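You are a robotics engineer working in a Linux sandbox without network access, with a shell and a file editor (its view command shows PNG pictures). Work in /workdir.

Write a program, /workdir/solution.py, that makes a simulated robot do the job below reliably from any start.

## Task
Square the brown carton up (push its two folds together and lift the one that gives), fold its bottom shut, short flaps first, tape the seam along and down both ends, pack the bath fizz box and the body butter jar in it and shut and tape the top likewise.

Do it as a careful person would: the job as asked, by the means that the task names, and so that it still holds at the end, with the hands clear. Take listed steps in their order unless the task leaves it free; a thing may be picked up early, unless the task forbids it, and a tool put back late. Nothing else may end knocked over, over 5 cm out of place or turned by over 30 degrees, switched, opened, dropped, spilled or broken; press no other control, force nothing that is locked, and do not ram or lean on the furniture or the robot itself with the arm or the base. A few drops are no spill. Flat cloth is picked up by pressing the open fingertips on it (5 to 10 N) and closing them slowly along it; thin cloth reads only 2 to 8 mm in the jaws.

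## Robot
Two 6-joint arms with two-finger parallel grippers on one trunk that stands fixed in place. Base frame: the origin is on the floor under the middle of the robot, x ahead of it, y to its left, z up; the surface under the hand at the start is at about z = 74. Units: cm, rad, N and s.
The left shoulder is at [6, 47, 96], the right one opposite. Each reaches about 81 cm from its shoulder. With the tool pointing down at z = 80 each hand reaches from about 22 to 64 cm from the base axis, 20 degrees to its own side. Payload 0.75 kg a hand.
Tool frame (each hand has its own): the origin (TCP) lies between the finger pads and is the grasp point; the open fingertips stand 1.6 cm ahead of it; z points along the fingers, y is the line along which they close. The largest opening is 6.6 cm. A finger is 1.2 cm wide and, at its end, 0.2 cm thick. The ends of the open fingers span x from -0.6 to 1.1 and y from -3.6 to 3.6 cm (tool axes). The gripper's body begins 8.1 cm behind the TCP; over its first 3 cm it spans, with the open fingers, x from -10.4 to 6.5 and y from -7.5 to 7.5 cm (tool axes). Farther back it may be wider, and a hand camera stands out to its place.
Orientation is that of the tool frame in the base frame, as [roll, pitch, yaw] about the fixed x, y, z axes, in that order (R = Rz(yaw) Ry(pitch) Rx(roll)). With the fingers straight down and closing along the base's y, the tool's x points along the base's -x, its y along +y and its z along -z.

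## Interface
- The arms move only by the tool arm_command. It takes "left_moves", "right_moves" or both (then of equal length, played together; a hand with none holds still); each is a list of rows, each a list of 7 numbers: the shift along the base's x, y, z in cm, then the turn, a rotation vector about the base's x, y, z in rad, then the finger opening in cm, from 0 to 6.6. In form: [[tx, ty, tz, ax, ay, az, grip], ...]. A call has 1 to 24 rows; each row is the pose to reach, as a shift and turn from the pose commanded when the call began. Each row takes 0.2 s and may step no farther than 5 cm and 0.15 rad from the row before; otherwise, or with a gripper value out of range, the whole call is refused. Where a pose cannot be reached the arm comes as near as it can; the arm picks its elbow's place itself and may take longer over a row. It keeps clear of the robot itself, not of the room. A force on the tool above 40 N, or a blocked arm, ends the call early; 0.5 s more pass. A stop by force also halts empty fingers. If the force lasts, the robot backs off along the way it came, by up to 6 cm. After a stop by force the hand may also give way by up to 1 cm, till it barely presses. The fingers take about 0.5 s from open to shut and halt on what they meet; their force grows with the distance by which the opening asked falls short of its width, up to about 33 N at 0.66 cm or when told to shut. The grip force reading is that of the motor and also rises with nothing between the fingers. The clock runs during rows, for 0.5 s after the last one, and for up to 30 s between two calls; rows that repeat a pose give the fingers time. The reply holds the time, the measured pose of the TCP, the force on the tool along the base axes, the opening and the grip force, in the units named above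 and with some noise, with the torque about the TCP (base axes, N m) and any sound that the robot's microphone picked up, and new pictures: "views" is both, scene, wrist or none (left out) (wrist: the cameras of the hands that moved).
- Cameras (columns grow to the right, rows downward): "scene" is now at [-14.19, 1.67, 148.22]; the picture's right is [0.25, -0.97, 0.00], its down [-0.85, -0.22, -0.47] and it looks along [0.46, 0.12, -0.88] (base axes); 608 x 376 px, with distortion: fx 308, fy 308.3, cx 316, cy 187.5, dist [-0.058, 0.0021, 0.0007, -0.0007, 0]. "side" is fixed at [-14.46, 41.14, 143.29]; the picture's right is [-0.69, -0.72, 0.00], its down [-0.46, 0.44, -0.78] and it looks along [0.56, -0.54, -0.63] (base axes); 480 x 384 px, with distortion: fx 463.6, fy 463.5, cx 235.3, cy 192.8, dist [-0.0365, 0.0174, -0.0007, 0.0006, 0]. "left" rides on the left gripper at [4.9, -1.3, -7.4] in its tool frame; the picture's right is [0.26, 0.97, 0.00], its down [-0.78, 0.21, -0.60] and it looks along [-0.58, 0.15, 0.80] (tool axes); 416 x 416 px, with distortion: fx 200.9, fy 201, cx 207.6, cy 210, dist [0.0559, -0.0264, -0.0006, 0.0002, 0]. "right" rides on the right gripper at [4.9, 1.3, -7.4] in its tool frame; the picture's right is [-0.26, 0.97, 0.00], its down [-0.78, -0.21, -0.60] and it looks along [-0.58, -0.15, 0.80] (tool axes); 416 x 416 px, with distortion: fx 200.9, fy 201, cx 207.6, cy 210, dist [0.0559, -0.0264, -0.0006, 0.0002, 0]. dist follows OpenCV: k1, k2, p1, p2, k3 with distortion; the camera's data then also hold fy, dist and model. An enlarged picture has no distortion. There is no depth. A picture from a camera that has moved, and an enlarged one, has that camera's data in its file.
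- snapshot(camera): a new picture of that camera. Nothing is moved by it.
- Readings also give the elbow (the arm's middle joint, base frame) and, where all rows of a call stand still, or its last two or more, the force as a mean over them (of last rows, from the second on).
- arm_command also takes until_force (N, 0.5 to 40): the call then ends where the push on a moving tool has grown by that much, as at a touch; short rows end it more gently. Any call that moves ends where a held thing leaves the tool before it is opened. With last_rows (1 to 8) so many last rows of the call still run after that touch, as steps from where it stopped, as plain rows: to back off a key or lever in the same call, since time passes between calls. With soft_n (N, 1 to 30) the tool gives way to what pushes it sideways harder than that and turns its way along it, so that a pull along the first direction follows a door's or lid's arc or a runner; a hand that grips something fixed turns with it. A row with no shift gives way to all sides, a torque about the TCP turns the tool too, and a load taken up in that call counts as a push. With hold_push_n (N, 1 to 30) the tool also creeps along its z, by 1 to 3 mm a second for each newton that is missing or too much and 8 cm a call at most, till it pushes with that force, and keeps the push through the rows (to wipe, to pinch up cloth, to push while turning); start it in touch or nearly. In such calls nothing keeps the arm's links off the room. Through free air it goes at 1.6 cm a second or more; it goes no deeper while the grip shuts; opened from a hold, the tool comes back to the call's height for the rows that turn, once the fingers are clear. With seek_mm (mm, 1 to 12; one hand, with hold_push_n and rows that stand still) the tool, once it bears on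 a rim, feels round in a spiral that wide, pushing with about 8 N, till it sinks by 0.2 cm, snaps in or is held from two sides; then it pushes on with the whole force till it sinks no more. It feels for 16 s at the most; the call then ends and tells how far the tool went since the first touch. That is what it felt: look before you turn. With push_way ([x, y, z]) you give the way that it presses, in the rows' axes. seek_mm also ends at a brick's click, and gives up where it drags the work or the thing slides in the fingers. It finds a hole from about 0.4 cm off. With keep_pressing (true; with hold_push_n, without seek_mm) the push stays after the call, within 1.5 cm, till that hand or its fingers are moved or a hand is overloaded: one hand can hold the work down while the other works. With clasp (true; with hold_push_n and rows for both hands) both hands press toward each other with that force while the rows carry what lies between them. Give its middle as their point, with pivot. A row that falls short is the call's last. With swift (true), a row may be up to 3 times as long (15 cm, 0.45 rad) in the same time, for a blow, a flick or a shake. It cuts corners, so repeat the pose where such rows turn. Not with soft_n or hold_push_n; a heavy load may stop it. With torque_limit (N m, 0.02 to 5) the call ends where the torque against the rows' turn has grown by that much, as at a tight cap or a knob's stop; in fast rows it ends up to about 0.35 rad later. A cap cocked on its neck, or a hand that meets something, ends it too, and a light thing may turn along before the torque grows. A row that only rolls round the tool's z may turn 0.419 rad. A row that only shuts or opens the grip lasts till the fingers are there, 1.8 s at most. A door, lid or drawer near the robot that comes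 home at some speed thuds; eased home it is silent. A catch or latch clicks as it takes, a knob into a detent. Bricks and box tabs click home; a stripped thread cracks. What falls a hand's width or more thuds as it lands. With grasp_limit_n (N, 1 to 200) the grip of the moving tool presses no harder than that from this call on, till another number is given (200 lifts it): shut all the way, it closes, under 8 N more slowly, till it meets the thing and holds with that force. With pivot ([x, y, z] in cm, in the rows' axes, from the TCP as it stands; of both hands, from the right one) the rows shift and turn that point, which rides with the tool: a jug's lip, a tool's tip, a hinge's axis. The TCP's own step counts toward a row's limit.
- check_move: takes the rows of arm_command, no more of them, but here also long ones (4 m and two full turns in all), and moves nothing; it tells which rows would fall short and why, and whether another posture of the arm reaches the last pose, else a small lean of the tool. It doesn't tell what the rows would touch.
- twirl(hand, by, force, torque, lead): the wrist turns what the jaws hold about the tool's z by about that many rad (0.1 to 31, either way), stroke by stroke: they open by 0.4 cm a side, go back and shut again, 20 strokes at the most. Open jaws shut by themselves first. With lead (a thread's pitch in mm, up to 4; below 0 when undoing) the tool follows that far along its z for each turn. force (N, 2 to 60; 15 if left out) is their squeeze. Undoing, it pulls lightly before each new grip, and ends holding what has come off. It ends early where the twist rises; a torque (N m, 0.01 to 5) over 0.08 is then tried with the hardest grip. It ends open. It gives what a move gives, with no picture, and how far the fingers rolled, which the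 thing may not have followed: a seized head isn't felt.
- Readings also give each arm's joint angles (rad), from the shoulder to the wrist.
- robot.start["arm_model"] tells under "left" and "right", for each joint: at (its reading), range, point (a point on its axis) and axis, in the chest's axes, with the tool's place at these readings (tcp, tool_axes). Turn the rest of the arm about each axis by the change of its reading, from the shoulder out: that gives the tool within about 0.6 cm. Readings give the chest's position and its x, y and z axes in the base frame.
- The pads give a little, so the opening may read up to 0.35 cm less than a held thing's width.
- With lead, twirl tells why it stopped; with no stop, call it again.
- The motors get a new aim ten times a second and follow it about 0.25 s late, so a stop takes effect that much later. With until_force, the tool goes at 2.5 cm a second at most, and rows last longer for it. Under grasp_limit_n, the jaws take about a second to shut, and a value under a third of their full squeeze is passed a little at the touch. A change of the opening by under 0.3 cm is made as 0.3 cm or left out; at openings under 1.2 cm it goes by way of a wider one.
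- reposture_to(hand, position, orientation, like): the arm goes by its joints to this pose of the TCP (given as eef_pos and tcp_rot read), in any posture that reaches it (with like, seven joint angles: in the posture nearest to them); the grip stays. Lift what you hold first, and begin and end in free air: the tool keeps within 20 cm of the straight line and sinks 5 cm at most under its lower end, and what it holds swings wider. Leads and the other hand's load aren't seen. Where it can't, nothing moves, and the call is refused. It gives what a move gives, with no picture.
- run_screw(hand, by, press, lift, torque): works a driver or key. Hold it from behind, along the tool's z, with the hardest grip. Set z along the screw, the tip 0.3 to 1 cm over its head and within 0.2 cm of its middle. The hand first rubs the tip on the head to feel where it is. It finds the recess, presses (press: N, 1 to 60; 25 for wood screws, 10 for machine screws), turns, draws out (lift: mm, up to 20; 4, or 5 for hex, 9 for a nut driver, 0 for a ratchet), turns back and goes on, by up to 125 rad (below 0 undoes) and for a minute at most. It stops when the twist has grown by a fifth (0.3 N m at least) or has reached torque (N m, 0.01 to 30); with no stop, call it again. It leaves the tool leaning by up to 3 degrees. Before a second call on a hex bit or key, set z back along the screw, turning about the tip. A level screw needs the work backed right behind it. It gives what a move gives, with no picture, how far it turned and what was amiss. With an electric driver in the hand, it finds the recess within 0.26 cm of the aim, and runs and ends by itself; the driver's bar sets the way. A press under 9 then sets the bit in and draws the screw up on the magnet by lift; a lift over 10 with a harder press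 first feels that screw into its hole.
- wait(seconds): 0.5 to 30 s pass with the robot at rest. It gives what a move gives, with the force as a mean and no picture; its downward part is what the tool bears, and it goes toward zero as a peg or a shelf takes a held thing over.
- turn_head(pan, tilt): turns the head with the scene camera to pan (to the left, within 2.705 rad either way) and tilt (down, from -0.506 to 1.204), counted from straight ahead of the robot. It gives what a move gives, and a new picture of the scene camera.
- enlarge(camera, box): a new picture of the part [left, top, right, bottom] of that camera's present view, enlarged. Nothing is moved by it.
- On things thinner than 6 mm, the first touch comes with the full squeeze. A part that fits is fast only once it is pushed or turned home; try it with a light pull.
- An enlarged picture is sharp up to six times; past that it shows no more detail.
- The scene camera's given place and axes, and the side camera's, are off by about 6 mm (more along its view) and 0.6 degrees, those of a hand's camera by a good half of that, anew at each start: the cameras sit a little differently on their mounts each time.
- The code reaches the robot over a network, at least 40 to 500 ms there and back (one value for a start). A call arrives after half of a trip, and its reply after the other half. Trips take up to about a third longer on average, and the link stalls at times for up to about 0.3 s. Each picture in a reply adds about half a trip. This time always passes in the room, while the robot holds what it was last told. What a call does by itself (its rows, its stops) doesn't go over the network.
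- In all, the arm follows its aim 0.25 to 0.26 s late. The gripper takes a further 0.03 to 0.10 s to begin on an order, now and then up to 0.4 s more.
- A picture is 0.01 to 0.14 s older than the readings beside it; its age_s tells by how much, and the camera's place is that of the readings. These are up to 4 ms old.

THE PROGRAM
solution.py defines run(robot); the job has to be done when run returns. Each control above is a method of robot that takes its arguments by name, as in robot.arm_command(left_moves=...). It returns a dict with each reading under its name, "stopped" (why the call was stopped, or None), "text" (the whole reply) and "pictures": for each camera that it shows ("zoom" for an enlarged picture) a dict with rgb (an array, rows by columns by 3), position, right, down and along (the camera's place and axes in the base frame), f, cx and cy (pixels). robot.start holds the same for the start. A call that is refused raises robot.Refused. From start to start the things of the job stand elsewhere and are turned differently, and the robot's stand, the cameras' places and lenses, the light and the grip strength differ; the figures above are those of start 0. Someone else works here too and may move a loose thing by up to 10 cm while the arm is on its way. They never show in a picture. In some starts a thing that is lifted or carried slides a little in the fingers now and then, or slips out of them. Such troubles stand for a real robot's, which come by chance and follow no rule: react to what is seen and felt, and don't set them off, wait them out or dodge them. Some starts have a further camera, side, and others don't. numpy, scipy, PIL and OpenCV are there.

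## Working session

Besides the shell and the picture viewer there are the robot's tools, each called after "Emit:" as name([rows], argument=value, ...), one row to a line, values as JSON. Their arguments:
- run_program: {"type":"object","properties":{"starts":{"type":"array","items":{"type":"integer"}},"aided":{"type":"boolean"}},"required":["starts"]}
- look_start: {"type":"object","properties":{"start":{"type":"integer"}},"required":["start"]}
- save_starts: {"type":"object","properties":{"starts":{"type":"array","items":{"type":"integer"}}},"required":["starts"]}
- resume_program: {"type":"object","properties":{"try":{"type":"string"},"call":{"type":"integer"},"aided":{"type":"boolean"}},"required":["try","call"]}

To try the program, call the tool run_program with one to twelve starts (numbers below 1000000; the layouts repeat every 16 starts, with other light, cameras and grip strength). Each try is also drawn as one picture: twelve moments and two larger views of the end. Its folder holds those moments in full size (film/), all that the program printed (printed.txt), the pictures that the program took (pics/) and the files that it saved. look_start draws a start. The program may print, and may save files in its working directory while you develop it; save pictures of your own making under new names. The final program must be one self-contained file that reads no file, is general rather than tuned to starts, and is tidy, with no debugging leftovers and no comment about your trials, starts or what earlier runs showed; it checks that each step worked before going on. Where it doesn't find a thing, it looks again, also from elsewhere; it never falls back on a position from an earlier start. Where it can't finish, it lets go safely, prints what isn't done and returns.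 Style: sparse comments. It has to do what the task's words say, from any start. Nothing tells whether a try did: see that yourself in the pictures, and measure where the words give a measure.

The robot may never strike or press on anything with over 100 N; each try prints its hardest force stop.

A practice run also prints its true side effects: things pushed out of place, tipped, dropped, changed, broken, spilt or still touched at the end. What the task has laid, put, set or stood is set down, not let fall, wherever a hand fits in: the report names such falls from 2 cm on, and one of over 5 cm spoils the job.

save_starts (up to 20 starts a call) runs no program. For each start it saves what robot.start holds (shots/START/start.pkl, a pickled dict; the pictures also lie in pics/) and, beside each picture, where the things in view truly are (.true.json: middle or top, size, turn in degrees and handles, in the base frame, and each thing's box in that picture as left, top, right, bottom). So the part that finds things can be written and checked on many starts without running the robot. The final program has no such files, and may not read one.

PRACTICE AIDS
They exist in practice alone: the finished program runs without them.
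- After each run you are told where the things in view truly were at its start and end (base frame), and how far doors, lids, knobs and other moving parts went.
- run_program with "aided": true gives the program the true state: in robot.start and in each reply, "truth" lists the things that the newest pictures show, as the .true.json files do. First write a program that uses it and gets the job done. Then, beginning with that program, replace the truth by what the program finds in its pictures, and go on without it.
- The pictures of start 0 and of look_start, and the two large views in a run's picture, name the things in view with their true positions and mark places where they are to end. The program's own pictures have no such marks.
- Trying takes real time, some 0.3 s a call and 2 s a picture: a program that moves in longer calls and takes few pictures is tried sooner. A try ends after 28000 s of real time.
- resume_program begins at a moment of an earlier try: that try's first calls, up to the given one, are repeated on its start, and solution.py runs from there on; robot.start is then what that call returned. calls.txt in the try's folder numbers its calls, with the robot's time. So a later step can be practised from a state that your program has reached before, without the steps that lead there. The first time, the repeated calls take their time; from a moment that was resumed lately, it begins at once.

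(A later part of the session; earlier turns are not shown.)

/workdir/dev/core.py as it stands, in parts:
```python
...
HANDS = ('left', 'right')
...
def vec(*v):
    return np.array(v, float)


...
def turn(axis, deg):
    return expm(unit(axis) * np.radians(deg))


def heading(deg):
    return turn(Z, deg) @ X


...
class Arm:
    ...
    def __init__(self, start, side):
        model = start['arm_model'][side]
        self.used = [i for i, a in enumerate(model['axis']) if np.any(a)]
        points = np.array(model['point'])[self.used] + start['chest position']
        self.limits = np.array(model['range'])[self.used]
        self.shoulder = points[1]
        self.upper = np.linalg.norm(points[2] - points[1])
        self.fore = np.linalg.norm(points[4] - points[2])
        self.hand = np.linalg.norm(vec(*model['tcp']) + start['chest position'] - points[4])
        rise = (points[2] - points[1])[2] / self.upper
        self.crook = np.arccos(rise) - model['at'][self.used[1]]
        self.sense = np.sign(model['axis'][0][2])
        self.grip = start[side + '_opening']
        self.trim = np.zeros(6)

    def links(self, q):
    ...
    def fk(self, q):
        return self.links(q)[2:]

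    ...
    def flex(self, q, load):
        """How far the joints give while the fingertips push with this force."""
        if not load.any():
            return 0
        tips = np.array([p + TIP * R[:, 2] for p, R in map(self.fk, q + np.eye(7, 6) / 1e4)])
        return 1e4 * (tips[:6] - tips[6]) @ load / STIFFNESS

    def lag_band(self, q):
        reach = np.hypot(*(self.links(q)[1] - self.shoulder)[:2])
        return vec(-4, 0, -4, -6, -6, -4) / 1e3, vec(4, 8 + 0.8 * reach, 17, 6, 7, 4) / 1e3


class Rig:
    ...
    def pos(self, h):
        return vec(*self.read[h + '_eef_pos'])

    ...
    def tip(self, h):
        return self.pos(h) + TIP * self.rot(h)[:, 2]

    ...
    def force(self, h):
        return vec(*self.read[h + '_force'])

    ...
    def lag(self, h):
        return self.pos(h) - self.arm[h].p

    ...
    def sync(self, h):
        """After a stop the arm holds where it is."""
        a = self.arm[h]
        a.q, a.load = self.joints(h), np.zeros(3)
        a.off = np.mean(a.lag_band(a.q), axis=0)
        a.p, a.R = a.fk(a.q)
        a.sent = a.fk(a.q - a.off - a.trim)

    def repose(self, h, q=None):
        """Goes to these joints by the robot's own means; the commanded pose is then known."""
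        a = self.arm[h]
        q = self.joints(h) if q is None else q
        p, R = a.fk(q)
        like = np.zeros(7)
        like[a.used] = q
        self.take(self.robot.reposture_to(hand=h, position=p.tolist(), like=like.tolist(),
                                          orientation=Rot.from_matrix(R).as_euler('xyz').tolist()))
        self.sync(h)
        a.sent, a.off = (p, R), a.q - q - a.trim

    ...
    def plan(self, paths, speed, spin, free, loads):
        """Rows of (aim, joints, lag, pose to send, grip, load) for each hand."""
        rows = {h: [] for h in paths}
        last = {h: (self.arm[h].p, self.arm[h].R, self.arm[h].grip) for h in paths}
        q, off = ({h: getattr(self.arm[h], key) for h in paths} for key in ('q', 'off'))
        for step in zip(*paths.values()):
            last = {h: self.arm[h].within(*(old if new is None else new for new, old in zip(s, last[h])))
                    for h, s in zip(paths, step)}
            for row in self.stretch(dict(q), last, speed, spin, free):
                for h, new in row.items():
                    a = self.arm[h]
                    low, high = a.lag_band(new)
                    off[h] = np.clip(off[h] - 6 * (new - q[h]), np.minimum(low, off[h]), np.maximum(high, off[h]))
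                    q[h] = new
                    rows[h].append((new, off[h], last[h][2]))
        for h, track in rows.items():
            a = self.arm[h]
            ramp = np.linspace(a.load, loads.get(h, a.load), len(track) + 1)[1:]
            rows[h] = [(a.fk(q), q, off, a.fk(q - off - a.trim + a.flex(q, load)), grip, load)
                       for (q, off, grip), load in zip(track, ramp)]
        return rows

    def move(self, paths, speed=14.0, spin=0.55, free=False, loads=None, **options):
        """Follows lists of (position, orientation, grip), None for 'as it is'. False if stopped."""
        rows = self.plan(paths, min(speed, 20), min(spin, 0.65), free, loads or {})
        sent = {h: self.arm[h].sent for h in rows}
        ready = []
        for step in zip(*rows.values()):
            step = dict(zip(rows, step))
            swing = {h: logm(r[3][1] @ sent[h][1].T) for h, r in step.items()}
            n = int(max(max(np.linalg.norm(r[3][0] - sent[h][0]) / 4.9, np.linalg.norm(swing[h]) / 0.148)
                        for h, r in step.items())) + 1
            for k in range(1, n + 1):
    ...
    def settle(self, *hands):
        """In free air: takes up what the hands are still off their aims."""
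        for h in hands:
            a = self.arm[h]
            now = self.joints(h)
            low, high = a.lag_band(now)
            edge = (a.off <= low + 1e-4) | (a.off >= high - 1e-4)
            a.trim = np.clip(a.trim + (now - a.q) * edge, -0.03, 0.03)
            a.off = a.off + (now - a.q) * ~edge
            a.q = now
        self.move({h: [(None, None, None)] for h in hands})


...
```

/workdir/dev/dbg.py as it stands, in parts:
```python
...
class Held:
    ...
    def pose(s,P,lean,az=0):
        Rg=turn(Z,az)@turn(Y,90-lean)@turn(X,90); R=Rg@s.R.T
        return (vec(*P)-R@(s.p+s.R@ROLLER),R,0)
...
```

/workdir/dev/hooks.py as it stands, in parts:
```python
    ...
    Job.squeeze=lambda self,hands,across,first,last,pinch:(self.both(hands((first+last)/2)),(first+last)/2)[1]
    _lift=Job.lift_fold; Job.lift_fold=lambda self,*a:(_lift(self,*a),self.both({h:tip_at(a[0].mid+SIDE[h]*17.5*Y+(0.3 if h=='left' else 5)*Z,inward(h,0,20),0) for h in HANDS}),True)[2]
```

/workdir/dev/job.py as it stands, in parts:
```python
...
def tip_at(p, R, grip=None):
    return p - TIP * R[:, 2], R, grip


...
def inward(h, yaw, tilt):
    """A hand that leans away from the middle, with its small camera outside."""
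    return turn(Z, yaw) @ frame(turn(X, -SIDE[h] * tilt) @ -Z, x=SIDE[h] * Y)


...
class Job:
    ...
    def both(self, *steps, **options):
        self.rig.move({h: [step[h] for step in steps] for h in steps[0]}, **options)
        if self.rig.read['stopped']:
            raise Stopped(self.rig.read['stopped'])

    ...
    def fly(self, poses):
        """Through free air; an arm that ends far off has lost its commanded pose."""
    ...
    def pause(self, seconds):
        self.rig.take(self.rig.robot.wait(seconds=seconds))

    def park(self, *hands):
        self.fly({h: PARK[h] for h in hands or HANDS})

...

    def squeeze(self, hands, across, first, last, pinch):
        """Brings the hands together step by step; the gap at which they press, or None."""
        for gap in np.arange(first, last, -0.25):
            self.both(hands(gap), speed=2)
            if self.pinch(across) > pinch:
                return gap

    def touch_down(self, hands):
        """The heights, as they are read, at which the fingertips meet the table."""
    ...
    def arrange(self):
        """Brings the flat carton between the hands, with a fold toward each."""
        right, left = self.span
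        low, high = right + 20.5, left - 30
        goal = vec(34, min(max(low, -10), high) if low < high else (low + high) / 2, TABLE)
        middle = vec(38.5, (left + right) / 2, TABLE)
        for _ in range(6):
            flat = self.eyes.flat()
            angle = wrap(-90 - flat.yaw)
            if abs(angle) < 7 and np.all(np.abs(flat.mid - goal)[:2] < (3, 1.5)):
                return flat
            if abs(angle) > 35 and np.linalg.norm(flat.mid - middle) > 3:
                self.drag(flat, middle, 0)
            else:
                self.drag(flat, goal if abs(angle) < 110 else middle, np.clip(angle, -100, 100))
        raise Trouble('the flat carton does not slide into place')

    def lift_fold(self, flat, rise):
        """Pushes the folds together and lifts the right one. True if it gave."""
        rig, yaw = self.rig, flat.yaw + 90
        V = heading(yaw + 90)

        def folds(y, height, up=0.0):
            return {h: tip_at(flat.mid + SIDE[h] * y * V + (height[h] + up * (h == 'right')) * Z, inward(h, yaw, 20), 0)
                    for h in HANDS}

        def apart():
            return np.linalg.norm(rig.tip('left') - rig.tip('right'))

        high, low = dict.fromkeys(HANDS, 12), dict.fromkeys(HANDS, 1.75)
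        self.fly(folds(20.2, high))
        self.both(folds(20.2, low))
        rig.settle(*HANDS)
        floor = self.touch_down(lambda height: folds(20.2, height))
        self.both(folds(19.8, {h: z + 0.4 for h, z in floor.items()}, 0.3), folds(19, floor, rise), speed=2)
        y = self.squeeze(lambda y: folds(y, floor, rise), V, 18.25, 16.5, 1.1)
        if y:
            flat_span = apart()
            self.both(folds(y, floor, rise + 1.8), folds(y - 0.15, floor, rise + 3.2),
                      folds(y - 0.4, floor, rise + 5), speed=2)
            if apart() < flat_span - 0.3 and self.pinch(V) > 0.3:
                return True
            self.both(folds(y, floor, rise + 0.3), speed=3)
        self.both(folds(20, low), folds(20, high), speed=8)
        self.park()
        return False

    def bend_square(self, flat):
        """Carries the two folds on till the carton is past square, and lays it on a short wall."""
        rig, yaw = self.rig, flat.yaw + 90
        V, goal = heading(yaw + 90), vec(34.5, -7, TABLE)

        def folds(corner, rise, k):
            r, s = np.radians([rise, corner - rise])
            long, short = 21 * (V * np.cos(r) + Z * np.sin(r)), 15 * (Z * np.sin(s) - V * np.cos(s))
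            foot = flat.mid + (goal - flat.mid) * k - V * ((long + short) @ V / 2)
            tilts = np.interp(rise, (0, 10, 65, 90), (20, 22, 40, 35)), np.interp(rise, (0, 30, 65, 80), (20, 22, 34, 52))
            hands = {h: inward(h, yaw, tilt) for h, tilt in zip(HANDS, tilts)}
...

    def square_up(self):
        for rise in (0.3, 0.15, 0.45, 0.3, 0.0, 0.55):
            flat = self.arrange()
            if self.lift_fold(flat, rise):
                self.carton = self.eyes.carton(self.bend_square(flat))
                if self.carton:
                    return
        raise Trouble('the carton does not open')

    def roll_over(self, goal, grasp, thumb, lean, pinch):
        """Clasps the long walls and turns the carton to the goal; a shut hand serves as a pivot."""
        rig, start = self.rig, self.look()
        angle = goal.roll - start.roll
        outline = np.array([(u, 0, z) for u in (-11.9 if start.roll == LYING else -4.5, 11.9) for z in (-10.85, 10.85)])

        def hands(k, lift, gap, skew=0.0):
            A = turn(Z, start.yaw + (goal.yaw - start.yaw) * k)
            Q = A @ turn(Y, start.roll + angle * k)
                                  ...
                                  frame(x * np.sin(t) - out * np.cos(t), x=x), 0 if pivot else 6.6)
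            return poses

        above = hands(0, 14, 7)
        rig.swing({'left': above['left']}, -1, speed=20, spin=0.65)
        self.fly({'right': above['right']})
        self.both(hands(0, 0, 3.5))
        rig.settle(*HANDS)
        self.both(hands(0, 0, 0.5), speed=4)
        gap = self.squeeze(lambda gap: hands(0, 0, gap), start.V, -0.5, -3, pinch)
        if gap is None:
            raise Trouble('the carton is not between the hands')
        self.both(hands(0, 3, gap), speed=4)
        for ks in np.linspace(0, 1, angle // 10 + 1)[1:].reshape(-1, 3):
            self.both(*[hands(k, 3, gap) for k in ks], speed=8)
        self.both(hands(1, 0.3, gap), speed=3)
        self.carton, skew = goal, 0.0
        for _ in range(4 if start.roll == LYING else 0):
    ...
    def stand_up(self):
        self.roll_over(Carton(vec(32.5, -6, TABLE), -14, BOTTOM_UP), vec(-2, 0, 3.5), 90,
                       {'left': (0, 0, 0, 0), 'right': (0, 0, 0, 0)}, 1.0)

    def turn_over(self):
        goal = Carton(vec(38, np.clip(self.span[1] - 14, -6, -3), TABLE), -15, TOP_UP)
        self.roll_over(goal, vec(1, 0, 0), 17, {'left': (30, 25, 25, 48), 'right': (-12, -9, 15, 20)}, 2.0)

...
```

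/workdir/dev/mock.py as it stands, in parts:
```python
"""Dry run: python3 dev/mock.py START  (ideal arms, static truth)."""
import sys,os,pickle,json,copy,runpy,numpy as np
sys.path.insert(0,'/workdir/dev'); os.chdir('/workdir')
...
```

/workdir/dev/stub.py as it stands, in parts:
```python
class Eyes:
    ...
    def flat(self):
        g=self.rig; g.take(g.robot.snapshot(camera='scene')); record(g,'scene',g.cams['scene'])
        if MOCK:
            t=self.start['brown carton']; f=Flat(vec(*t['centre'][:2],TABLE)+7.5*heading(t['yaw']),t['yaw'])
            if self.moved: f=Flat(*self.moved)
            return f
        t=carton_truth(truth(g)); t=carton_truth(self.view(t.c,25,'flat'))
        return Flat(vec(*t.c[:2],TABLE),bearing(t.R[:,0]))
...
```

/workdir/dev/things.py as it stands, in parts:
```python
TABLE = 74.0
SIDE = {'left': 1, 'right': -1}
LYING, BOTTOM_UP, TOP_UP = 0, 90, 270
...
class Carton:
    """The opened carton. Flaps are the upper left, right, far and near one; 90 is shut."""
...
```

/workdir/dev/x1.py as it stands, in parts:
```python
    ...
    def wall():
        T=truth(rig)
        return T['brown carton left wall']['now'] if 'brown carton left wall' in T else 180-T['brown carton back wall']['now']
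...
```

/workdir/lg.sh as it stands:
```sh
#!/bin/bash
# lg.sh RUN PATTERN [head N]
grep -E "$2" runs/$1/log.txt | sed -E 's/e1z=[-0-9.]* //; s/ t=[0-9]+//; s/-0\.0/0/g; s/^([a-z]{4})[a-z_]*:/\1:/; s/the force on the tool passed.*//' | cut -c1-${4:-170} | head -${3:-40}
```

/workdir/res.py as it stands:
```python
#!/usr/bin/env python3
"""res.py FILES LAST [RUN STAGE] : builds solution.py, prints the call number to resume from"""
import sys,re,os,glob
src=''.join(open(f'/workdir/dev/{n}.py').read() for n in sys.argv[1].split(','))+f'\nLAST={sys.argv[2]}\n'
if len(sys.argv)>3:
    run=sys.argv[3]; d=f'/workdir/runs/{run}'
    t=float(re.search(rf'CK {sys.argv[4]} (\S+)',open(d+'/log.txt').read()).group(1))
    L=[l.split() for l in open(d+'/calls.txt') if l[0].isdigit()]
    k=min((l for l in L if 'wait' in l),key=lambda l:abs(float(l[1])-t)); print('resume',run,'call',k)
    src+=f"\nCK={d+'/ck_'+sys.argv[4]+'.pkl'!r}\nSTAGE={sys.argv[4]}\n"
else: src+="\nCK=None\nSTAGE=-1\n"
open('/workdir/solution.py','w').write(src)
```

```bash
cd /workdir && python3 - <<'EOF'
s=open('dev/core.py').read()
s=s.replace("""        self.trim = np.zeros(6)
""","""        self.trim = np.zeros((2, 6))
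""")
s=s.replace("""        return vec(-4, 0, -4, -6, -6, -4) / 1e3, vec(4, 8 + 0.8 * reach, 17, 6, 7, 4) / 1e3""","""        return vec((-4, 1, -3, -6, -5, -6), (3, 8 + 0.8 * reach, 17, 3, 6, 4)) / 1e3 + self.trim""")
s=s.replace("a.fk(a.q - a.off - a.trim)","a.fk(a.q - a.off)").replace("(p, R), a.q - q - a.trim","(p, R), a.q - q").replace("a.fk(q - off - a.trim + a.flex(q, load))","a.fk(q - off + a.flex(q, load))")
a=s.index("            low, high = a.lag_band(now)"); b=s.index("        self.move({h: [(None, None, None)] for h in hands})")
s=s[:a]+"""            band, lag = a.lag_band(now), a.off + now - a.q
            for edge, out in enumerate((-1, 1)):
                beyond = out * (lag - band[edge])
                a.trim[edge] += out * np.where(beyond > 0, beyond, beyond / 2 * (out * (a.off - band[edge]) > -1e-4))
            a.q, a.off = now, lag
"""+s[b:]
s=s.replace("""        rows = self.plan(paths, min(speed, 20)""","""        for h in paths if free else ():
            self.arm[h].trim[:] = 0
        rows = self.plan(paths, min(speed, 20)""")
open('dev/core.py','w').write(s)

s=open('dev/job.py').read()
s=s.replace('''    def squeeze(self, hands, across, first, last, pinch):
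        """Brings the hands together step by step; the gap at which they press, or None."""
        for gap in np.arange(first, last, -0.25):
            self.both(hands(gap), speed=2)
            if self.pinch(across) > pinch:
                return gap
''','''    def squeeze(self, hands, across, first, last, force):
        """Brings the hands together step by step; the gap at which they press, or None."""
        for gap in np.arange(first, last, -0.2):
            self.both(hands(gap), speed=2)
            pinch = self.pinch(across)
            if pinch > force / 10 or pinch > 0.3 and (self.rig.force('left') - self.rig.force('right')) @ across > 2 * force:
                return gap
''')
a=s.index("    def lift_fold"); b=s.index("    def square_up")
s=s[:a]+'''    def lift_fold(self, flat, rise):
        """Pushes the folds together, level with their creases, and lifts the right one. True if it gave."""
        rig, yaw = self.rig, flat.yaw + 90
        V = heading(yaw + 90)

        def folds(y, height, up=0.0):
            return {h: tip_at(flat.mid + SIDE[h] * y * V + (height[h] + up * (h == 'right')) * Z, inward(h, yaw, 22), 0)
                    for h in HANDS}

        def apart():
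            return np.linalg.norm(rig.tip('left') - rig.tip('right'))

        high, low = dict.fromkeys(HANDS, 12), dict.fromkeys(HANDS, 1.75)
        self.fly(folds(20.2, high))
        self.both(folds(20.2, low))
        rig.settle(*HANDS)
        floor = self.touch_down(lambda height: folds(20.2, height))
        self.both(folds(19.9, {h: z + 0.4 for h, z in floor.items()}, 0.3), folds(19.2, floor, rise), speed=2)
        pushed = y = self.squeeze(lambda y: folds(y, floor, rise), V, 18.6, 16.3, 20)
        if pushed:
            flat_span, pinch = apart(), self.pinch(V)
            for up, share in ((1.5, 1), (3, 1), (4.3, 0.9), (5.4, 0.8), (6.4, 0.6)):
                y -= np.clip((pinch * share - self.pinch(V)) / 2, 0, 0.5) + up / 50
                self.both(folds(y, floor, rise + up), speed=2.5)
            if 0.55 < flat_span - apart() < 2.2:
                return True
            self.both(folds(pushed + 0.4, floor, rise + 0.5), speed=3)
        self.both(folds(20, low), folds(20, high), speed=8)
        self.park()
        return False

    def bend_square(self, flat):
        """Carries the two folds on till the carton is past square, and lays it on a short wall."""
        rig, yaw = self.rig, flat.yaw + 90
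        V, goal = heading(yaw + 90), vec(34.5, -7, TABLE)

        def folds(corner, rise, k):
            r, s = np.radians([rise, corner - rise])
            long, short = 21 * (V * np.cos(r) + Z * np.sin(r)), 15 * (Z * np.sin(s) - V * np.cos(s))
            foot = flat.mid + (goal - flat.mid) * k - V * ((long + short) @ V / 2)
            tilts = np.interp(rise, (10, 65, 90), (22, 40, 35)), np.interp(rise, (30, 65, 80), (22, 34, 52))
            hands = {h: inward(h, yaw, tilt) for h, tilt in zip(HANDS, tilts)}
            return {h: tip_at(foot + end + 0.6 * R[:, 0] + SIDE[h] * V * corner / 400, R, 0)
                    for (h, R), end in zip(hands.items(), (long, short))}

        off = {h: rig.pos(h) - pose[0] for h, pose in folds(27, 0, 0).items()}

        def carry(corner, rise, k=1.0, inside=0.1):
            self.both({h: (p + off[h] - SIDE[h] * inside * V, R, 0) for h, (p, R, _) in folds(corner, rise, k).items()},
                      speed=5)
            for h in HANDS:
                if np.linalg.norm(rig.force(h)) > 20:
                    off[h] += 0.6 * (rig.lag(h) - V * (rig.lag(h) @ V))

        for corner in (35, 45, 56, 68, 80, 92, 104, 114, 122, 127, 131, 135, 139):
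            rise = np.interp(corner, (27, 60, 135), (0, 20, 67))
            carry(corner, rise, np.interp(corner, (45, 114), (0, 1)), np.interp(corner, (35, 60), (0.4, 0.1)))
            if corner > 120 and self.pinch(V) > 1.0:
                break
        self.pause(10)
        for corner, rise in ((120, 68), (110, 71), (103, 76), (99, 82), (96, 87), (95, 92)):
            carry(corner, rise)
        left, right = (rig.arm[h].p for h in HANDS)
        self.both({'left': (left + 6 * V, None, None), 'right': (right - 4 * V + 2 * Z, None, None)}, speed=4)
        self.both({'left': (left + 9 * V + 8 * Z, None, None), 'right': (right - 7 * V + 24 * Z, None, None)}, speed=20)
        self.park()
        return Carton(goal, yaw, LYING, 5)

'''+s[b:]
s=s.replace("for rise in (0.3, 0.15, 0.45, 0.3, 0.0, 0.55):","for rise in (0.4, 0.25, 0.55, 0.4, 0.1, 0.3):")
s=s.replace("'right': (0, 0, 0, 0)}, 1.0)","'right': (0, 0, 0, 0)}, 11)").replace("'right': (-12, -9, 15, 20)}, 2.0)","'right': (-12, -9, 15, 20)}, 19)")
s=s.replace("def roll_over(self, goal, grasp, thumb, lean, pinch):","def roll_over(self, goal, grasp, thumb, lean, force):").replace("start.V, -0.5, -3, pinch)","start.V, -0.3, -3, force)")
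s=s.replace("low, high = right + 20.5, left - 30","low, high = right + 22.5, left - 30")
open('dev/job.py','w').write(s)
EOF
sed -i 's/^import sys,os,pickle/import warnings; warnings.simplefilter("ignore")\nimport sys,os,pickle/' dev/mock.py
sed -i 's/(0.3 if h==.left. else 5)/(0.3 if h=="left" else 7)/; s/SIDE\[h\]\*17.5\*Y/SIDE[h]*17.2*Y/' dev/hooks.py
./res.py core,things,stub,job,hooks 2; for n in 0 14; do python3 dev/mock.py $n 2>&1 | tail -3; done; echo; ./lg.sh 050_start0 "roll_over|sque" 40 | tail -18;  ./lg.sh 050_start8 "bend_sq" 20 | cut -c1-150
```

```text
calls 107 clock 167
left qmin [ 0.44 -0.09  1.2  -1.46 -1.41 -1.28] qmax [0.99 0.86 2.21 0.63 1.6  0.97]
right qmin [-0.39 -0.41  1.47 -2.83 -1.66 -1.38] qmax [ 0.71  0.61  2.58 -0.05  1.43  1.72]
calls 107 clock 167
left qmin [ 0.44 -0.09  0.86 -1.46 -1.41 -1.28] qmax [1.07 0.99 2.21 0.63 1.72 1.06]
right qmin [-0.39 -0.41  1.43 -2.83 -1.66 -1.38] qmax [ 0.85  0.62  2.58 -0.05  1.6   1.72]

roll:20 c=36.1,-6.8,84.9 y8 th=90 | l 31.9,7.8,102.1 e=-0.2,0.1,-0.2 F=1,-2,5 
roll:21 c=36.1,-6.8,84.9 y8 th=90 | r 36.4,-22.1,102.2 e=0.2,-0.3,-0.2 F=2,1,2 
roll:22 c=36.1,-6.8,84.9 y8 th=90 | l 32.8,4.1,88.6 e=0.2,-0.1,0.2 F=-4,5,8 | r 36.2,-18.2,88.1 e=0.5,0.1,-0.2 F=-6,-2,5 
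roll:23 c=36.1,-6.8,84.9 y8 th=90 | l 32.5,4.3,88.0 e=-0.1,0.1,-0.4 F=3,-2,-0 | r 35.4,-18.5,88.2 e=-0.3,-0.2,-0.2 F=6,3,-8 
roll:24 c=36.1,-6.8,84.9 y8 th=90 | l 32.9,1.3,88.1 e=-0.1,0.0,-0.3 F=-5,6,6 | r 35.3,-15.6,88.5 e=0.0,-0.3,0.1 F=-5,-3,2 
sque:3 c=36.7,-7.0,84.9 y8 th=91 | l 33.6,0.8,88.0 e=0.4,0.5,-0.3 F=-9,23,7 | r 35.9,-15.3,88.4 e=0.7,-1.0,0.1 F=-4,-17,4 
roll:28 c=36.3,-7.0,87.5 y7 th=91 | l 33.2,0.9,90.7 e=0.1,0.6,-0.7 F=6,2,-10 | r 35.4,-15.3,91.2 e=0.2,-1.0,-0.2 F=8,-8,-9 
roll:30 c=35.4,-6.7,92.0 y-3 th=84 pitch=-30 | l 35.3,1.6,96.3 e=0.4,0.7,-0.1 F=-1,8,-6 | r 35.2,-14.6,96.3 e=0.2,-0.7,-0.1 F=9,-6,-8 
roll:30 c=34.1,-6.4,91.9 y-6 th=80 F[0 0 0 0] pitch=-59 | l 2.3,8.2,6.1 e=0.6,0.6,-0.3 F=-7,12,4 | r 1.5,-7.7,6.3 e=-0.1,-0.4,-0.2 F=-0,-8,3 
roll:30 c=32.4,-6.2,87.8 y-13 th=80 F[0 0 0 0] pitch=-87 | l 3.7,8.1,0.8 e=0.2,0.6,-0.3 F=-8,8,4 | r 3.3,-7.6,1.1 e=-0.1,-0.4,0 F=2,-2,5 
roll:31 c=32.7,-6.0,85.9 y-13 th=78 F[0 0 0 0] | l 4.0,7.9,-1.3 e=0.6,0.5,0.3 F=-9,11,9 | r 3.3,-7.7,-1.0 e=0.1,-0.2,0.5 F=-9,-9,10 
roll:37 c=32.7,-6.1,85.9 y-12 th=87 F[0 0 0 0] | l 2.6,8.1,-1.5 e=0.7,0.6,0.1 F=12,1,-7 | r 4.8,-7.9,-1.4 e=0.0,-0.4,0.2 F=-10,-8,7 
roll:37 c=32.6,-6.2,85.9 y-12 th=91 F[0 0 0 0] | l 2.1,8.1,-1.5 e=0.7,0.5,0.1 F=12,-0,-9 | r 5.3,-7.9,-1.4 e=0.1,-0.5,0.2 F=-8,-8,7 
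roll:38 c=32.5,-6.2,85.9 y-13 th=92 F[0 0 0 0] | l 1.4,11.1,-2.3 e=-0.4,0.2,-0.3 F=9,-7,-9 | r 5.0,-11.2,-1.9 e=-0.2,-0.4,0.1 F=5,3,-9 
roll:39 c=32.5,-6.2,85.9 y-13 th=92 F[0 0 0 0] | l 3.5,15.2,13.7 e=-0.3,0.2,-0.4 F=-1,-2,-6 | r 2.8,-15.0,14.0 e=-0.3,-0.2,-0.1 F=-1,1,-8 
roll:40 c=32.5,-6.2,85.9 y-13 th=92 F[0 0 0 0] | l 17.9,17.9,18.9 e=-0.3,0.0,-0.2 F=2,1,-6 
roll:40 c=32.5,-6.2,85.9 y-13 th=92 F[0 0 0 0] | l -10.5,24.5,16.2 e=-0.4,0.0,0.6 F=0,-0,-6 
roll:41 c=32.5,-6.2,85.9 y-13 th=92 F[0 0 0 0] | r 0.3,-23.2,15.6 e=-0.3,-0.4,-0.1 F=1,0,-6 
bend:25 c=37.7,-15.3,78.1 y6 th=25 pitch=-2 | l 35.9,2.1,75.3 e=0.0,0.5,-0.7 F=0,3,-10 | r 37.4,-32.7,81.1 e=0.3,-0.4,-0.1 F=-1,-5,-9 
bend:25 c=37.6,-15.0,79.8 y6 th=40 | l 35.9,1.9,77.6 e=0,0.4,-0.4 F=10,-10,-8 | r 37.2,-31.9,82.3 e=0.2,-0.2,-0.1 F=-1,-5,-8 
bend:25 c=37.3,-13.6,81.8 y6 th=54 | l 35.7,2.5,80.3 e=0.1,0.2,-0.3 F=11,-10,-6 | r 36.9,-29.8,83.5 e=0.2,-0.2,-0.1 F=-0,-5,-8 
bend:25 c=36.8,-12.1,83.8 y6 th=68 | l 35.3,3.1,83.1 e=-0.1,0.2,-0.2 F=9,-10,-6 | r 36.5,-27.4,84.5 e=0.1,-0.1,0 F=-1,-3,-8 
bend:25 c=36.5,-10.7,85.5 y6 th=82 | l 35.1,3.4,85.6 e=-0.1,0.1,0 F=9,-10,-4 | r 36.2,-24.8,85.4 e=0.0,0.0,0 F=-1,-4,-8 
bend:25 c=36.4,-9.3,87.0 y7 th=94 | l 34.8,3.5,87.9 e=-0.1,0.1,0.1 F=10,-9,-3 | r 36.1,-22.1,86.0 e=0.2,0.1,-0.1 F=-9,-8,1 
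bend:25 c=36.0,-7.9,88.3 y8 th=106 | l 34.6,3.4,89.9 e=-0.1,0.1,0.2 F=9,-10,-4 | r 35.6,-19.4,86.6 e=0.1,0.1,-0.2 F=-9,-8,2 
bend:25 c=35.7,-6.7,89.3 y9 th=117 | l 34.3,3.3,91.3 e=-0.2,0.1,0.1 F=10,-10,-2 | r 35.3,-16.8,87.1 e=0.0,0.2,-0.1 F=-9,-9,2 
bend:25 c=35.8,-6.8,90.2 y11 th=125 pitch=-2 | l 34.5,2.0,92.8 e=-0.2,-0.1,0.6 F=-6,8,-2 | r 35.4,-15.7,87.5 e=0.1,0.2,-0.1 F=-8,-8,1 
bend:25 c=35.8,-6.8,90.7 y12 th=130 pitch=-3 | l 34.5,1.2,93.8 e=-0.1,-0.2,0.7 F=-9,11,-0 | r 35.3,-15.0,87.7 e=0.0,0.2,-0.2 F=-8,-7,1 
bend:25 c=35.8,-6.9,91.2 y13 th=134 pitch=-4 | l 34.5,0.6,94.6 e=-0.2,-0.2,0.7 F=-8,11,-2 | r 35.3,-14.5,87.8 e=0.0,0.1,-0.2 F=-9,-8,2 
bend:25 c=36.0,-7.0,91.2 y13 th=135 pitch=-4 | l 34.6,0.3,94.8 e=-0.1,0.1,0.1 F=-9,14,-1 | r 35.4,-14.3,87.7 e=0.2,-0.2,-0.4 F=3,-2,4 
bend:30 c=35.8,-6.9,90.1 y11 th=121 pitch=-2 | l 34.4,1.8,94.7 e=-0.2,0.0,0 F=10,-12,-1 | r 35.1,-15.5,85.6 e=-0.1,0.1,-0.2 F=2,1,5 
bend:30 c=35.8,-7.2,88.2 y9 th=105 | l 34.5,2.6,95.3 e=-0.1,0.1,0.1 F=8,-10,0 | r 35.4,-16.3,83.3 e=0.1,0,-0.2 F=2,0,4 
bend:30 c=35.9,-7.6,84.4 y9 th=73 | l 34.5,2.3,96.3 e=-0.2,-0.1,0.5 F=-1,2,-7 | r 35.2,-16.2,80.6 e=-0.1,0.0,-0.2 F=1,1,4 
bend:30 c=35.5,-4.9,83.1 y9 th=56 | l 34.5,1.7,96.4 e=-0.1,-0.1,0.0 F=-8,10,-2 | r 35.3,-15.3,78.3 e=0.1,0.2,-0.1 F=-9,-3,6 
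bend:30 c=34.9,-0.8,78.0 y9 th=20 | l 34.6,1.1,96.7 e=-0.1,-0.1,0.1 F=-9,10,-2 | r 35.3,-14.5,76.4 e=0.1,0.4,0.1 F=-8,-5,8 
bend:30 c=35.4,0.3,77.7 y9 th=2 | l 34.5,0.2,96.6 e=-0.2,-0.1,0.0 F=-9,12,-2 | r 35.9,-13.5,75.9 e=0.7,0.5,1.2 F=-11,-12,26 
bend:32 c=35.2,-1.2,78.0 y8 th=21 | l 34.4,6.3,96.9 e=-0.1,0,0.3 F=10,-11,1 | r 35.1,-17.9,76.5 e=-0.2,0.1,-0.3 F=8,4,-11 
bend:33 c=35.2,-1.2,78.0 y8 th=21 | l 34.3,9.4,105.0 e=-0.1,0.1,0.4 F=2,-0,-7 | r 35.3,-20.9,98.5 e=-0.1,0.1,-0.2 F=-1,2,-7 
```

```bash
cd /workdir && python3 - <<'EOF'
s=open('dev/job.py').read()
a=s.index("            tilts = np.interp(rise, (10, 65, 90)"); b=s.index("        off = {h: rig.pos(h)")
s=s[:a]+'''            tilts = np.interp(rise, (10, 65, 90), (22, 40, 40)), np.interp(rise, (30, 65, 80), (22, 34, 52))
            hands = {h: inward(h, yaw, tilt) for h, tilt in zip(HANDS, tilts)}
            under = turn(heading(yaw), -min(tilts[0], 90 - rise)) @ -Z * np.interp(rise, (0, 15, 45, 62), (0, 0.7, 1, 2.2))
            return {h: tip_at(foot + end + 0.6 * R[:, 0] + SIDE[h] * V * corner / 400, R, 0)
                    for (h, R), end in zip(hands.items(), (long + under, short))}

'''+s[b:]
s=s.replace("""        self.both(hands(0, 0, 0.5), speed=4)
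        gap = self.squeeze(lambda gap: hands(0, 0, gap), start.V, -0.3, -3, force)""","""        self.both(hands(0, 0, 1.2), speed=4)
        gap = self.squeeze(lambda gap: hands(0, 0, gap), start.V, 0.4, -3, force)""")
open('dev/job.py','w').write(s)
EOF
./res.py core,things,stub,job,hooks 2; for n in 0 14; do python3 dev/mock.py $n 2>&1 | tail -3; done
```

```text
calls 107 clock 167
left qmin [ 0.44 -0.09  1.2  -1.46 -1.41 -1.28] qmax [0.99 0.85 2.21 0.71 1.6  0.97]
right qmin [-0.39 -0.41  1.47 -2.83 -1.66 -1.38] qmax [ 0.71  0.61  2.58 -0.05  1.43  1.72]
calls 107 clock 167
left qmin [ 0.44 -0.09  0.86 -1.46 -1.41 -1.28] qmax [1.07 0.99 2.21 0.71 1.72 1.06]
right qmin [-0.39 -0.41  1.43 -2.83 -1.66 -1.38] qmax [ 0.85  0.62  2.58 -0.05  1.6   1.72]
```

Emit:
run_program(starts=[6,7,8,14], aided=true)

```text
start 6: the program ran to its end; ended at 88 s after 63 calls; force stops 1, the hardest at 42 N; side effects: order carton is still touched; order carton right is still touched; order carton left is still touched; picture: runs/052_start6/film.png
truly, at the start (base frame, cm): brown carton middle [36.5, -12.6, 74.2], turned -96.0 degrees; bath fizz box middle [35.8, 11.2, 77.4], turned -168.0 degrees; brown carton inside top [32.8, -12.2, 81.8], turned -96.0 degrees; body butter jar middle [34.3, 20.2, 77.6], turned -171.0 degrees; order board middle [35.0, 15.9, 74.4], turned -171.0 degrees; brown carton left bottom flap middle [29.1, -8.8, 74.8], turned to 0.0 degrees (shut 90.0, open 0.0); brown carton front bottom flap middle [28.4, -11.7, 74.2], turned to 0.0 degrees (shut 90.0, open 0.0); brown carton left wall middle [36.8, -9.6, 74.8], turned to 2.0 degrees (shut 90.0, open 0.0); brown carton back bottom flap middle [26.7, -26.6, 75.1],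 turned to 0.0 degrees (shut 90.0, open 0.0); brown carton back wall middle [34.8, -27.5, 75.1], turned to 178.0 degrees (shut 90.0, open 0.0); brown carton left top flap middle [44.5, -10.5, 74.8], turned to 0.0 degrees (shut 90.0, open 0.0); brown carton front top flap middle [44.6, -13.5, 74.2], turned to 0.0 degrees (shut 90.0, open 0.0); brown carton back top flap middle [42.9, -28.4, 75.1], turned to 0.0 degrees (shut 90.0, open 0.0); carton leaflet middle [69.9, -20.0, 87.3], turned -110.0 degrees
truly, at the end (base frame, cm): brown carton middle [36.3, -3.7, 83.2], turned -97.0 degrees; bath fizz box middle [35.8, 11.2, 77.4], turned -168.0 degrees; brown carton inside top [31.8, -9.8, 87.0], turned -97.0 degrees; body butter jar middle [34.3, 20.2, 77.6], turned -171.0 degrees; brown carton left wall middle [36.5, -1.8, 99.3], turned to 123.9 degrees (shut 90.0, open 0.0); brown carton right wall middle [35.2, -12.5, 80.8], turned to 123.9 degrees (shut 90.0, open 0.0); brown carton left bottom flap middle [28.8, -0.9, 99.2], turned to 0.0 degrees (shut 90.0, open 0.0); brown carton back wall middle [35.4, -10.6, 96.8], turned to 56.1 degrees (shut 90.0, open 0.0); brown carton left top flap middle [44.1, -2.8, 99.3], turned to 0.0 degrees (shut 90.0, open 0.0); brown carton right bottom flap middle [27.6, -11.5, 80.8], turned to -0.0 degrees (shut 90.0, open 0.0); brown carton right top flap middle [42.9, -13.4, 80.9], turned to -0.0 degrees (shut 90.0, open 0.0); brown carton back bottom flap middle [27.3, -9.6, 96.8], turned to 0.0 degrees (shut 90.0, open 0.0); brown carton back top flap middle [43.4, -11.6, 96.9], turned to 0.0 degrees (shut 90.0, open 0.0); brown carton front bottom flap middle [28.3, -2.7, 83.2], turned to 0.0 degrees (shut 90.0, open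 0.0); brown carton front top flap middle [44.4, -4.7, 83.3], turned to 0.0 degrees (shut 90.0, open 0.0); order board middle [35.0, 15.9, 74.4], turned -171.0 degrees
truly, parts that move: brown carton left bottom flap turns from 90 (shut) to 0 (open) degrees: 0 at the start, 0 to 0 on the way, 0 at the end; brown carton front bottom flap turns from 90 (shut) to 0 (open) degrees: 0 at the start, 0 to 0 on the way, 0 at the end; brown carton left wall turns from 90 (shut) to 0 (open) degrees: 2 at the start, 2 to 135 on the way, 123.9 at the end; brown carton back bottom flap turns from 90 (shut) to 0 (open) degrees: 0 at the start, 0 to 0 on the way, 0 at the end; brown carton back wall turns from 90 (shut) to 0 (open) degrees: 178 at the start, 45 to 178 on the way, 56.1 at the end; brown carton left top flap turns from 90 (shut) to 0 (open) degrees: 0 at the start, 0 to 0 on the way, 0 at the end; brown carton front top flap turns from 90 (shut) to 0 (open) degrees: 0 at the start, 0 to 0 on the way, 0 at the end; brown carton back top flap turns from 90 (shut) to 0 (open) degrees: 0 at the start, 0 to 0 on the way, 0 at the end
FAILED in square_up Stopped('stopped in row 2 (right hand): the force on the tool passed its limit at 42 N (the readings are from after the stop); the commanded pose is n

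start 7: the program ran to its end; ended at 126 s after 83 calls; force stops 1, the hardest at 40 N; side effects: order carton back is still touched; picture: runs/052_start7/film.png
truly, at the start (base frame, cm): brown carton middle [36.2, 8.2, 74.2], turned -105.0 degrees; bath fizz box middle [46.1, 31.9, 77.4], turned -83.0 degrees; brown carton inside top [32.6, 9.1, 81.8], turned -105.0 degrees; body butter jar middle [37.0, 31.3, 77.6], turned -86.0 degrees; brown carton back wall middle [32.4, -6.3, 75.1], turned to 178.0 degrees (shut 90.0, open 0.0); brown carton back top flap middle [40.3, -8.4, 75.1], turned to 0.0 degrees (shut 90.0, open 0.0); brown carton back bottom flap middle [24.5, -4.3, 75.1], turned to 0.0 degrees (shut 90.0, open 0.0); brown carton left wall middle [36.9, 11.1, 74.8], turned to 2.0 degrees (shut 90.0, open 0.0); brown carton front top flap middle [44.0, 6.1, 74.2], turned to 0.0 degrees (shut 90.0, open 0.0); brown carton left top flap middle [44.4, 9.1, 74.8], turned to 0.0 degrees (shut 90.0, open 0.0); brown carton front bottom flap middle [28.3, 10.2, 74.2], turned to 0.0 degrees (shut 90.0, open 0.0); brown carton left bottom flap middle [29.4, 13.0, 74.8], turned to 0.0 degrees (shut 90.0, open 0.0); order board middle [41.3, 31.6, 74.4], turned -86.0 degrees; carton leaflet middle [69.9, 0.7, 87.3], turned -85.0 degrees; red tape gun middle [41.0, -38.0, 76.9], turned 10.0 degrees
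truly, at the end (base frame, cm): brown carton middle [36.3, 3.3, 74.2], turned -95.0 degrees; bath fizz box middle [46.1, 31.9, 77.4], turned -83.0 degrees; brown carton inside top [32.6, 3.6, 81.8], turned -95.0 degrees; body butter jar middle [37.0, 31.3, 77.6], turned -86.0 degrees; brown carton left wall middle [37.1, 13.2, 81.9], turned to 84.2 degrees (shut 90.0, open 0.0); brown carton left bottom flap middle [29.4, 13.8, 81.9], turned to 0.0 degrees (shut 90.0, open 0.0); brown carton left top flap middle [44.8, 12.5, 81.9], turned to 0.0 degrees (shut 90.0, open 0.0); brown carton right wall middle [35.3, -8.1, 81.8], turned to 84.2 degrees (shut 90.0, open 0.0); brown carton right bottom flap middle [27.6, -7.5, 81.8], turned to 0.1 degrees (shut 90.0, open 0.0); brown carton back wall middle [36.1, 1.8, 89.5], turned to 95.8 degrees (shut 90.0, open 0.0); brown carton back bottom flap middle [28.0, 2.4, 89.5], turned to 0.1 degrees (shut 90.0, open 0.0); brown carton right top flap middle [43.0, -8.8, 81.8], turned to 0.0 degrees (shut 90.0, open 0.0); brown carton back top flap middle [44.2, 1.1, 89.5], turned to 0.1 degrees (shut 90.0, open 0.0); brown carton front bottom flap middle [28.1, 3.9, 74.2], turned to 0.1 degrees (shut 90.0, open 0.0); brown carton front top flap middle [44.4, 2.6, 74.2], turned to 0.0 degrees (shut 90.0, open 0.0); order board middle [41.3, 31.6, 74.4], turned -86.0 degrees
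truly, parts that move: brown carton back wall turns from 90 (shut) to 0 (open) degrees: 178 at the start, 45 to 178 on the way, 95.8 at the end; brown carton back top flap turns from 90 (shut) to 0 (open) degrees: 0 at the start, 0 to 0.1 on the way, 0.1 at the end; brown carton back bottom flap turns from 90 (shut) to 0 (open) degrees: 0 at the start, 0 to 0.1 on the way, 0.1 at the end; brown carton left wall turns from 90 (shut) to 0 (open) degrees: 2 at the start, 2 to 135 on the way, 84.2 at the end; brown carton front top flap turns from 90 (shut) to 0 (open) degrees: 0 at the start, 0 to 0 on the way, 0 at the end; brown carton left top flap turns from 90 (shut) to 0 (open) degrees: 0 at the start, 0 to 0 on the way, 0 at the end; brown carton front bottom flap turns from 90 (shut) to 0 (open) degrees: 0 at the start, 0 to 0.1 on the way, 0.1 at the end; brown carton left bottom flap turns from 90 (shut) to 0 (open) degrees: 0 at the start, 0 to 0 on the way, 0 at the end
FAILED in stand_up Stopped('stopped in row 6 (right hand): the force on the tool passed its limit at 40 N (the readings are from after the stop); the commanded pose is n

start 8: the program ran to its end; ended at 158 s after 105 calls; force stops 1, the hardest at 40 N; side effects: order carton right is still touched; order carton left is still touched; picture: runs/052_start8/film.png
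truly, at the start (base frame, cm): brown carton middle [37.6, -7.7, 74.2], turned 17.0 degrees; bath fizz box middle [44.8, 20.8, 77.4], turned -92.0 degrees; brown carton inside top [38.6, -11.2, 81.8], turned 17.0 degrees; body butter jar middle [35.8, 21.6, 77.6], turned -95.0 degrees; order board middle [40.0, 21.3, 74.4], turned -95.0 degrees; brown carton back top flap middle [49.6, 4.4, 75.1], turned to 0.0 degrees (shut 90.0, open 0.0); brown carton left bottom flap middle [36.9, -15.9, 74.8], turned to 0.0 degrees (shut 90.0, open 0.0); brown carton front top flap middle [35.2, 0.1, 74.2], turned to 0.0 degrees (shut 90.0, open 0.0); brown carton left wall middle [34.7, -8.5, 74.8], turned to 2.0 degrees (shut 90.0, open 0.0); brown carton left top flap middle [32.5, -1.1, 74.8], turned to 0.0 degrees (shut 90.0, open 0.0); brown carton front bottom flap middle [39.9, -15.4, 74.2], turned to 0.0 degrees (shut 90.0, open 0.0); brown carton back wall middle [51.9, -3.3, 75.1], turned to 178.0 degrees (shut 90.0, open 0.0); brown carton back bottom flap middle [54.3, -11.1, 75.1], turned to 0.0 degrees (shut 90.0, open 0.0); red tape gun middle [41.0, -48.0, 76.9], turned 10.0 degrees
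truly, at the end (base frame, cm): brown carton middle [35.6, -1.2, 74.3], turned -75.0 degrees; bath fizz box middle [44.8, 20.8, 77.4], turned -92.0 degrees; brown carton inside top [31.9, -2.1, 82.0], turned -75.0 degrees; body butter jar middle [35.8, 21.6, 77.6], turned -95.0 degrees; brown carton left wall middle [33.3, 6.7, 81.6], turned to 70.4 degrees (shut 90.0, open 0.0); brown carton left bottom flap middle [25.9, 4.7, 81.5], turned to 0.0 degrees (shut 90.0, open 0.0); brown carton right wall middle [39.0, -13.9, 81.7], turned to 70.4 degrees (shut 90.0, open 0.0); brown carton right bottom flap middle [31.5, -15.9, 81.6], turned to -0.0 degrees (shut 90.0, open 0.0); brown carton right top flap middle [46.4, -11.9, 81.7], turned to 0.0 degrees (shut 90.0, open 0.0); brown carton back wall middle [36.7, -6.0, 88.9], turned to 109.6 degrees (shut 90.0, open 0.0); brown carton left top flap middle [40.8, 8.7, 81.6], turned to 0.3 degrees (shut 90.0, open 0.0); brown carton back bottom flap middle [28.9, -8.1, 88.8], turned to 0.5 degrees (shut 90.0, open 0.0); brown carton back top flap middle [44.6, -3.8, 88.9], turned to 0.5 degrees (shut 90.0, open 0.0); brown carton front bottom flap middle [27.7, -3.4, 74.4], turned to 1.3 degrees (shut 90.0, open 0.0); brown carton front top flap middle [43.4, 0.9, 74.5], turned to 0.9 degrees (shut 90.0, open 0.0); order board middle [40.0, 21.3, 74.4], turned -95.0 degrees
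truly, parts that move: brown carton back top flap turns from 90 (shut) to 0 (open) degrees: 0 at the start, 0 to 0.5 on the way, 0.5 at the end; brown carton left bottom flap turns from 90 (shut) to 0 (open) degrees: 0 at the start, 0 to 0 on the way, 0 at the end; brown carton front top flap turns from 90 (shut) to 0 (open) degrees: 0 at the start, 0 to 2.3 on the way, 0.9 at the end; brown carton left wall turns from 90 (shut) to 0 (open) degrees: 2 at the start, 2 to 135 on the way, 70.4 at the end; brown carton left top flap turns from 90 (shut) to 0 (open) degrees: 0 at the start, 0 to 0.4 on the way, 0.3 at the end; brown carton front bottom flap turns from 90 (shut) to 0 (open) degrees: 0 at the start, 0 to 1.3 on the way, 1.3 at the end; brown carton back wall turns from 90 (shut) to 0 (open) degrees: 178 at the start, 45 to 178 on the way, 109.6 at the end; brown carton back bottom flap turns from 90 (shut) to 0 (open) degrees: 0 at the start, 0 to 0.6 on the way, 0.5 at the end
FAILED in stand_up Stopped('stopped in row 3 (left hand): the force on the tool passed its limit at 40 N (the readings are from after the stop); the commanded pose is no

start 14: the program ran to its end; ended at 68 s after 55 calls; force stops 1, the hardest at 51 N; side effects: none; picture: runs/052_start14/film.png
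truly, at the start (base frame, cm): brown carton middle [34.1, -15.3, 74.2], turned -90.0 degrees; bath fizz box middle [39.2, 14.0, 77.4], turned 94.0 degrees; brown carton inside top [30.4, -15.3, 81.8], turned -90.0 degrees; body butter jar middle [48.3, 14.2, 77.6], turned 91.0 degrees; brown carton left wall middle [34.1, -12.3, 74.8], turned to 2.0 degrees (shut 90.0, open 0.0); brown carton left bottom flap middle [26.3, -12.3, 74.8], turned to 0.0 degrees (shut 90.0, open 0.0); brown carton front bottom flap middle [25.9, -15.3, 74.2], turned to 0.0 degrees (shut 90.0, open 0.0); brown carton back wall middle [34.1, -30.3, 75.1], turned to 178.0 degrees (shut 90.0, open 0.0); brown carton back bottom flap middle [25.9, -30.3, 75.1], turned to 0.0 degrees (shut 90.0, open 0.0); brown carton left top flap middle [41.8, -12.3, 74.8], turned to 0.0 degrees (shut 90.0, open 0.0); brown carton front top flap middle [42.2, -15.3, 74.2], turned to 0.0 degrees (shut 90.0, open 0.0); order board middle [44.0, 14.1, 74.4], turned 91.0 degrees; brown carton right bottom flap middle [26.3, -33.3, 74.4], turned to -0.0 degrees (shut 90.0, open 0.0); brown carton right wall middle [34.1, -33.4, 74.4], turned to 2.0 degrees (shut 90.0, open 0.0); brown carton back top flap middle [42.2, -30.3, 75.1], turned to 0.0 degrees (shut 90.0, open 0.0); brown carton right top flap middle [41.8, -33.3, 74.4], turned to -0.0 degrees (shut 90.0, open 0.0)
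truly, at the end (base frame, cm): brown carton middle [34.3, -15.1, 74.2], turned -91.0 degrees; bath fizz box middle [39.2, 14.0, 77.4], turned 94.0 degrees; brown carton inside top [30.6, -15.0, 81.8], turned -91.0 degrees; body butter jar middle [48.3, 14.2, 77.6], turned 91.0 degrees; brown carton right wall middle [34.0, -33.1, 74.6], turned to 2.9 degrees (shut 90.0, open 0.0); brown carton left wall middle [34.4, -12.1, 74.9], turned to 2.9 degrees (shut 90.0, open 0.0); brown carton left top flap middle [42.1, -12.2, 74.9], turned to 0.0 degrees (shut 90.0, open 0.0); brown carton right bottom flap middle [26.3, -33.0, 74.6], turned to -0.0 degrees (shut 90.0, open 0.0); brown carton right top flap middle [41.8, -33.2, 74.6], turned to -0.0 degrees (shut 90.0, open 0.0); brown carton back wall middle [34.1, -30.1, 75.3], turned to 177.1 degrees (shut 90.0, open 0.0); brown carton left bottom flap middle [26.6, -12.0, 74.9], turned to 0.0 degrees (shut 90.0, open 0.0); brown carton back bottom flap middle [26.0, -29.9, 75.3], turned to 0.0 degrees (shut 90.0, open 0.0); brown carton front top flap middle [42.5, -15.2, 74.2], turned to -0.0 degrees (shut 90.0, open 0.0); brown carton back top flap middle [42.2, -30.2, 75.3], turned to 0.0 degrees (shut 90.0, open 0.0); brown carton front bottom flap middle [26.2, -15.0, 74.2], turned to 0.0 degrees (shut 90.0, open 0.0); red tape gun middle [41.0, -58.0, 76.9], turned 10.0 degrees
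truly, parts that move: brown carton left wall turns from 90 (shut) to 0 (open) degrees: 2 at the start, 2 to 20.7 on the way, 2.9 at the end; brown carton left bottom flap turns from 90 (shut) to 0 (open) degrees: 0 at the start, 0 to 0 on the way, 0 at the end; brown carton front bottom flap turns from 90 (shut) to 0 (open) degrees: 0 at the start, 0 to 0 on the way, 0 at the end; brown carton back wall turns from 90 (shut) to 0 (open) degrees: 178 at the start, 159.3 to 178 on the way, 177.1 at the end; brown carton back bottom flap turns from 90 (shut) to 0 (open) degrees: 0 at the start, 0 to 0 on the way, 0 at the end; brown carton left top flap turns from 90 (shut) to 0 (open) degrees: 0 at the start, 0 to 0 on the way, 0 at the end; brown carton front top flap turns from 90 (shut) to 0 (open) degrees: 0 at the start, 0 to 0 on the way, -0 at the end; brown carton right bottom flap turns from 90 (shut) to 0 (open) degrees: -0 at the start, -0 to -0 on the way, -0 at the end
FAILED in square_up Stopped('stopped in row 1 (right hand): the force on the tool passed its limit at 51 N (the readings are from after the stop); the commanded pose is n
```

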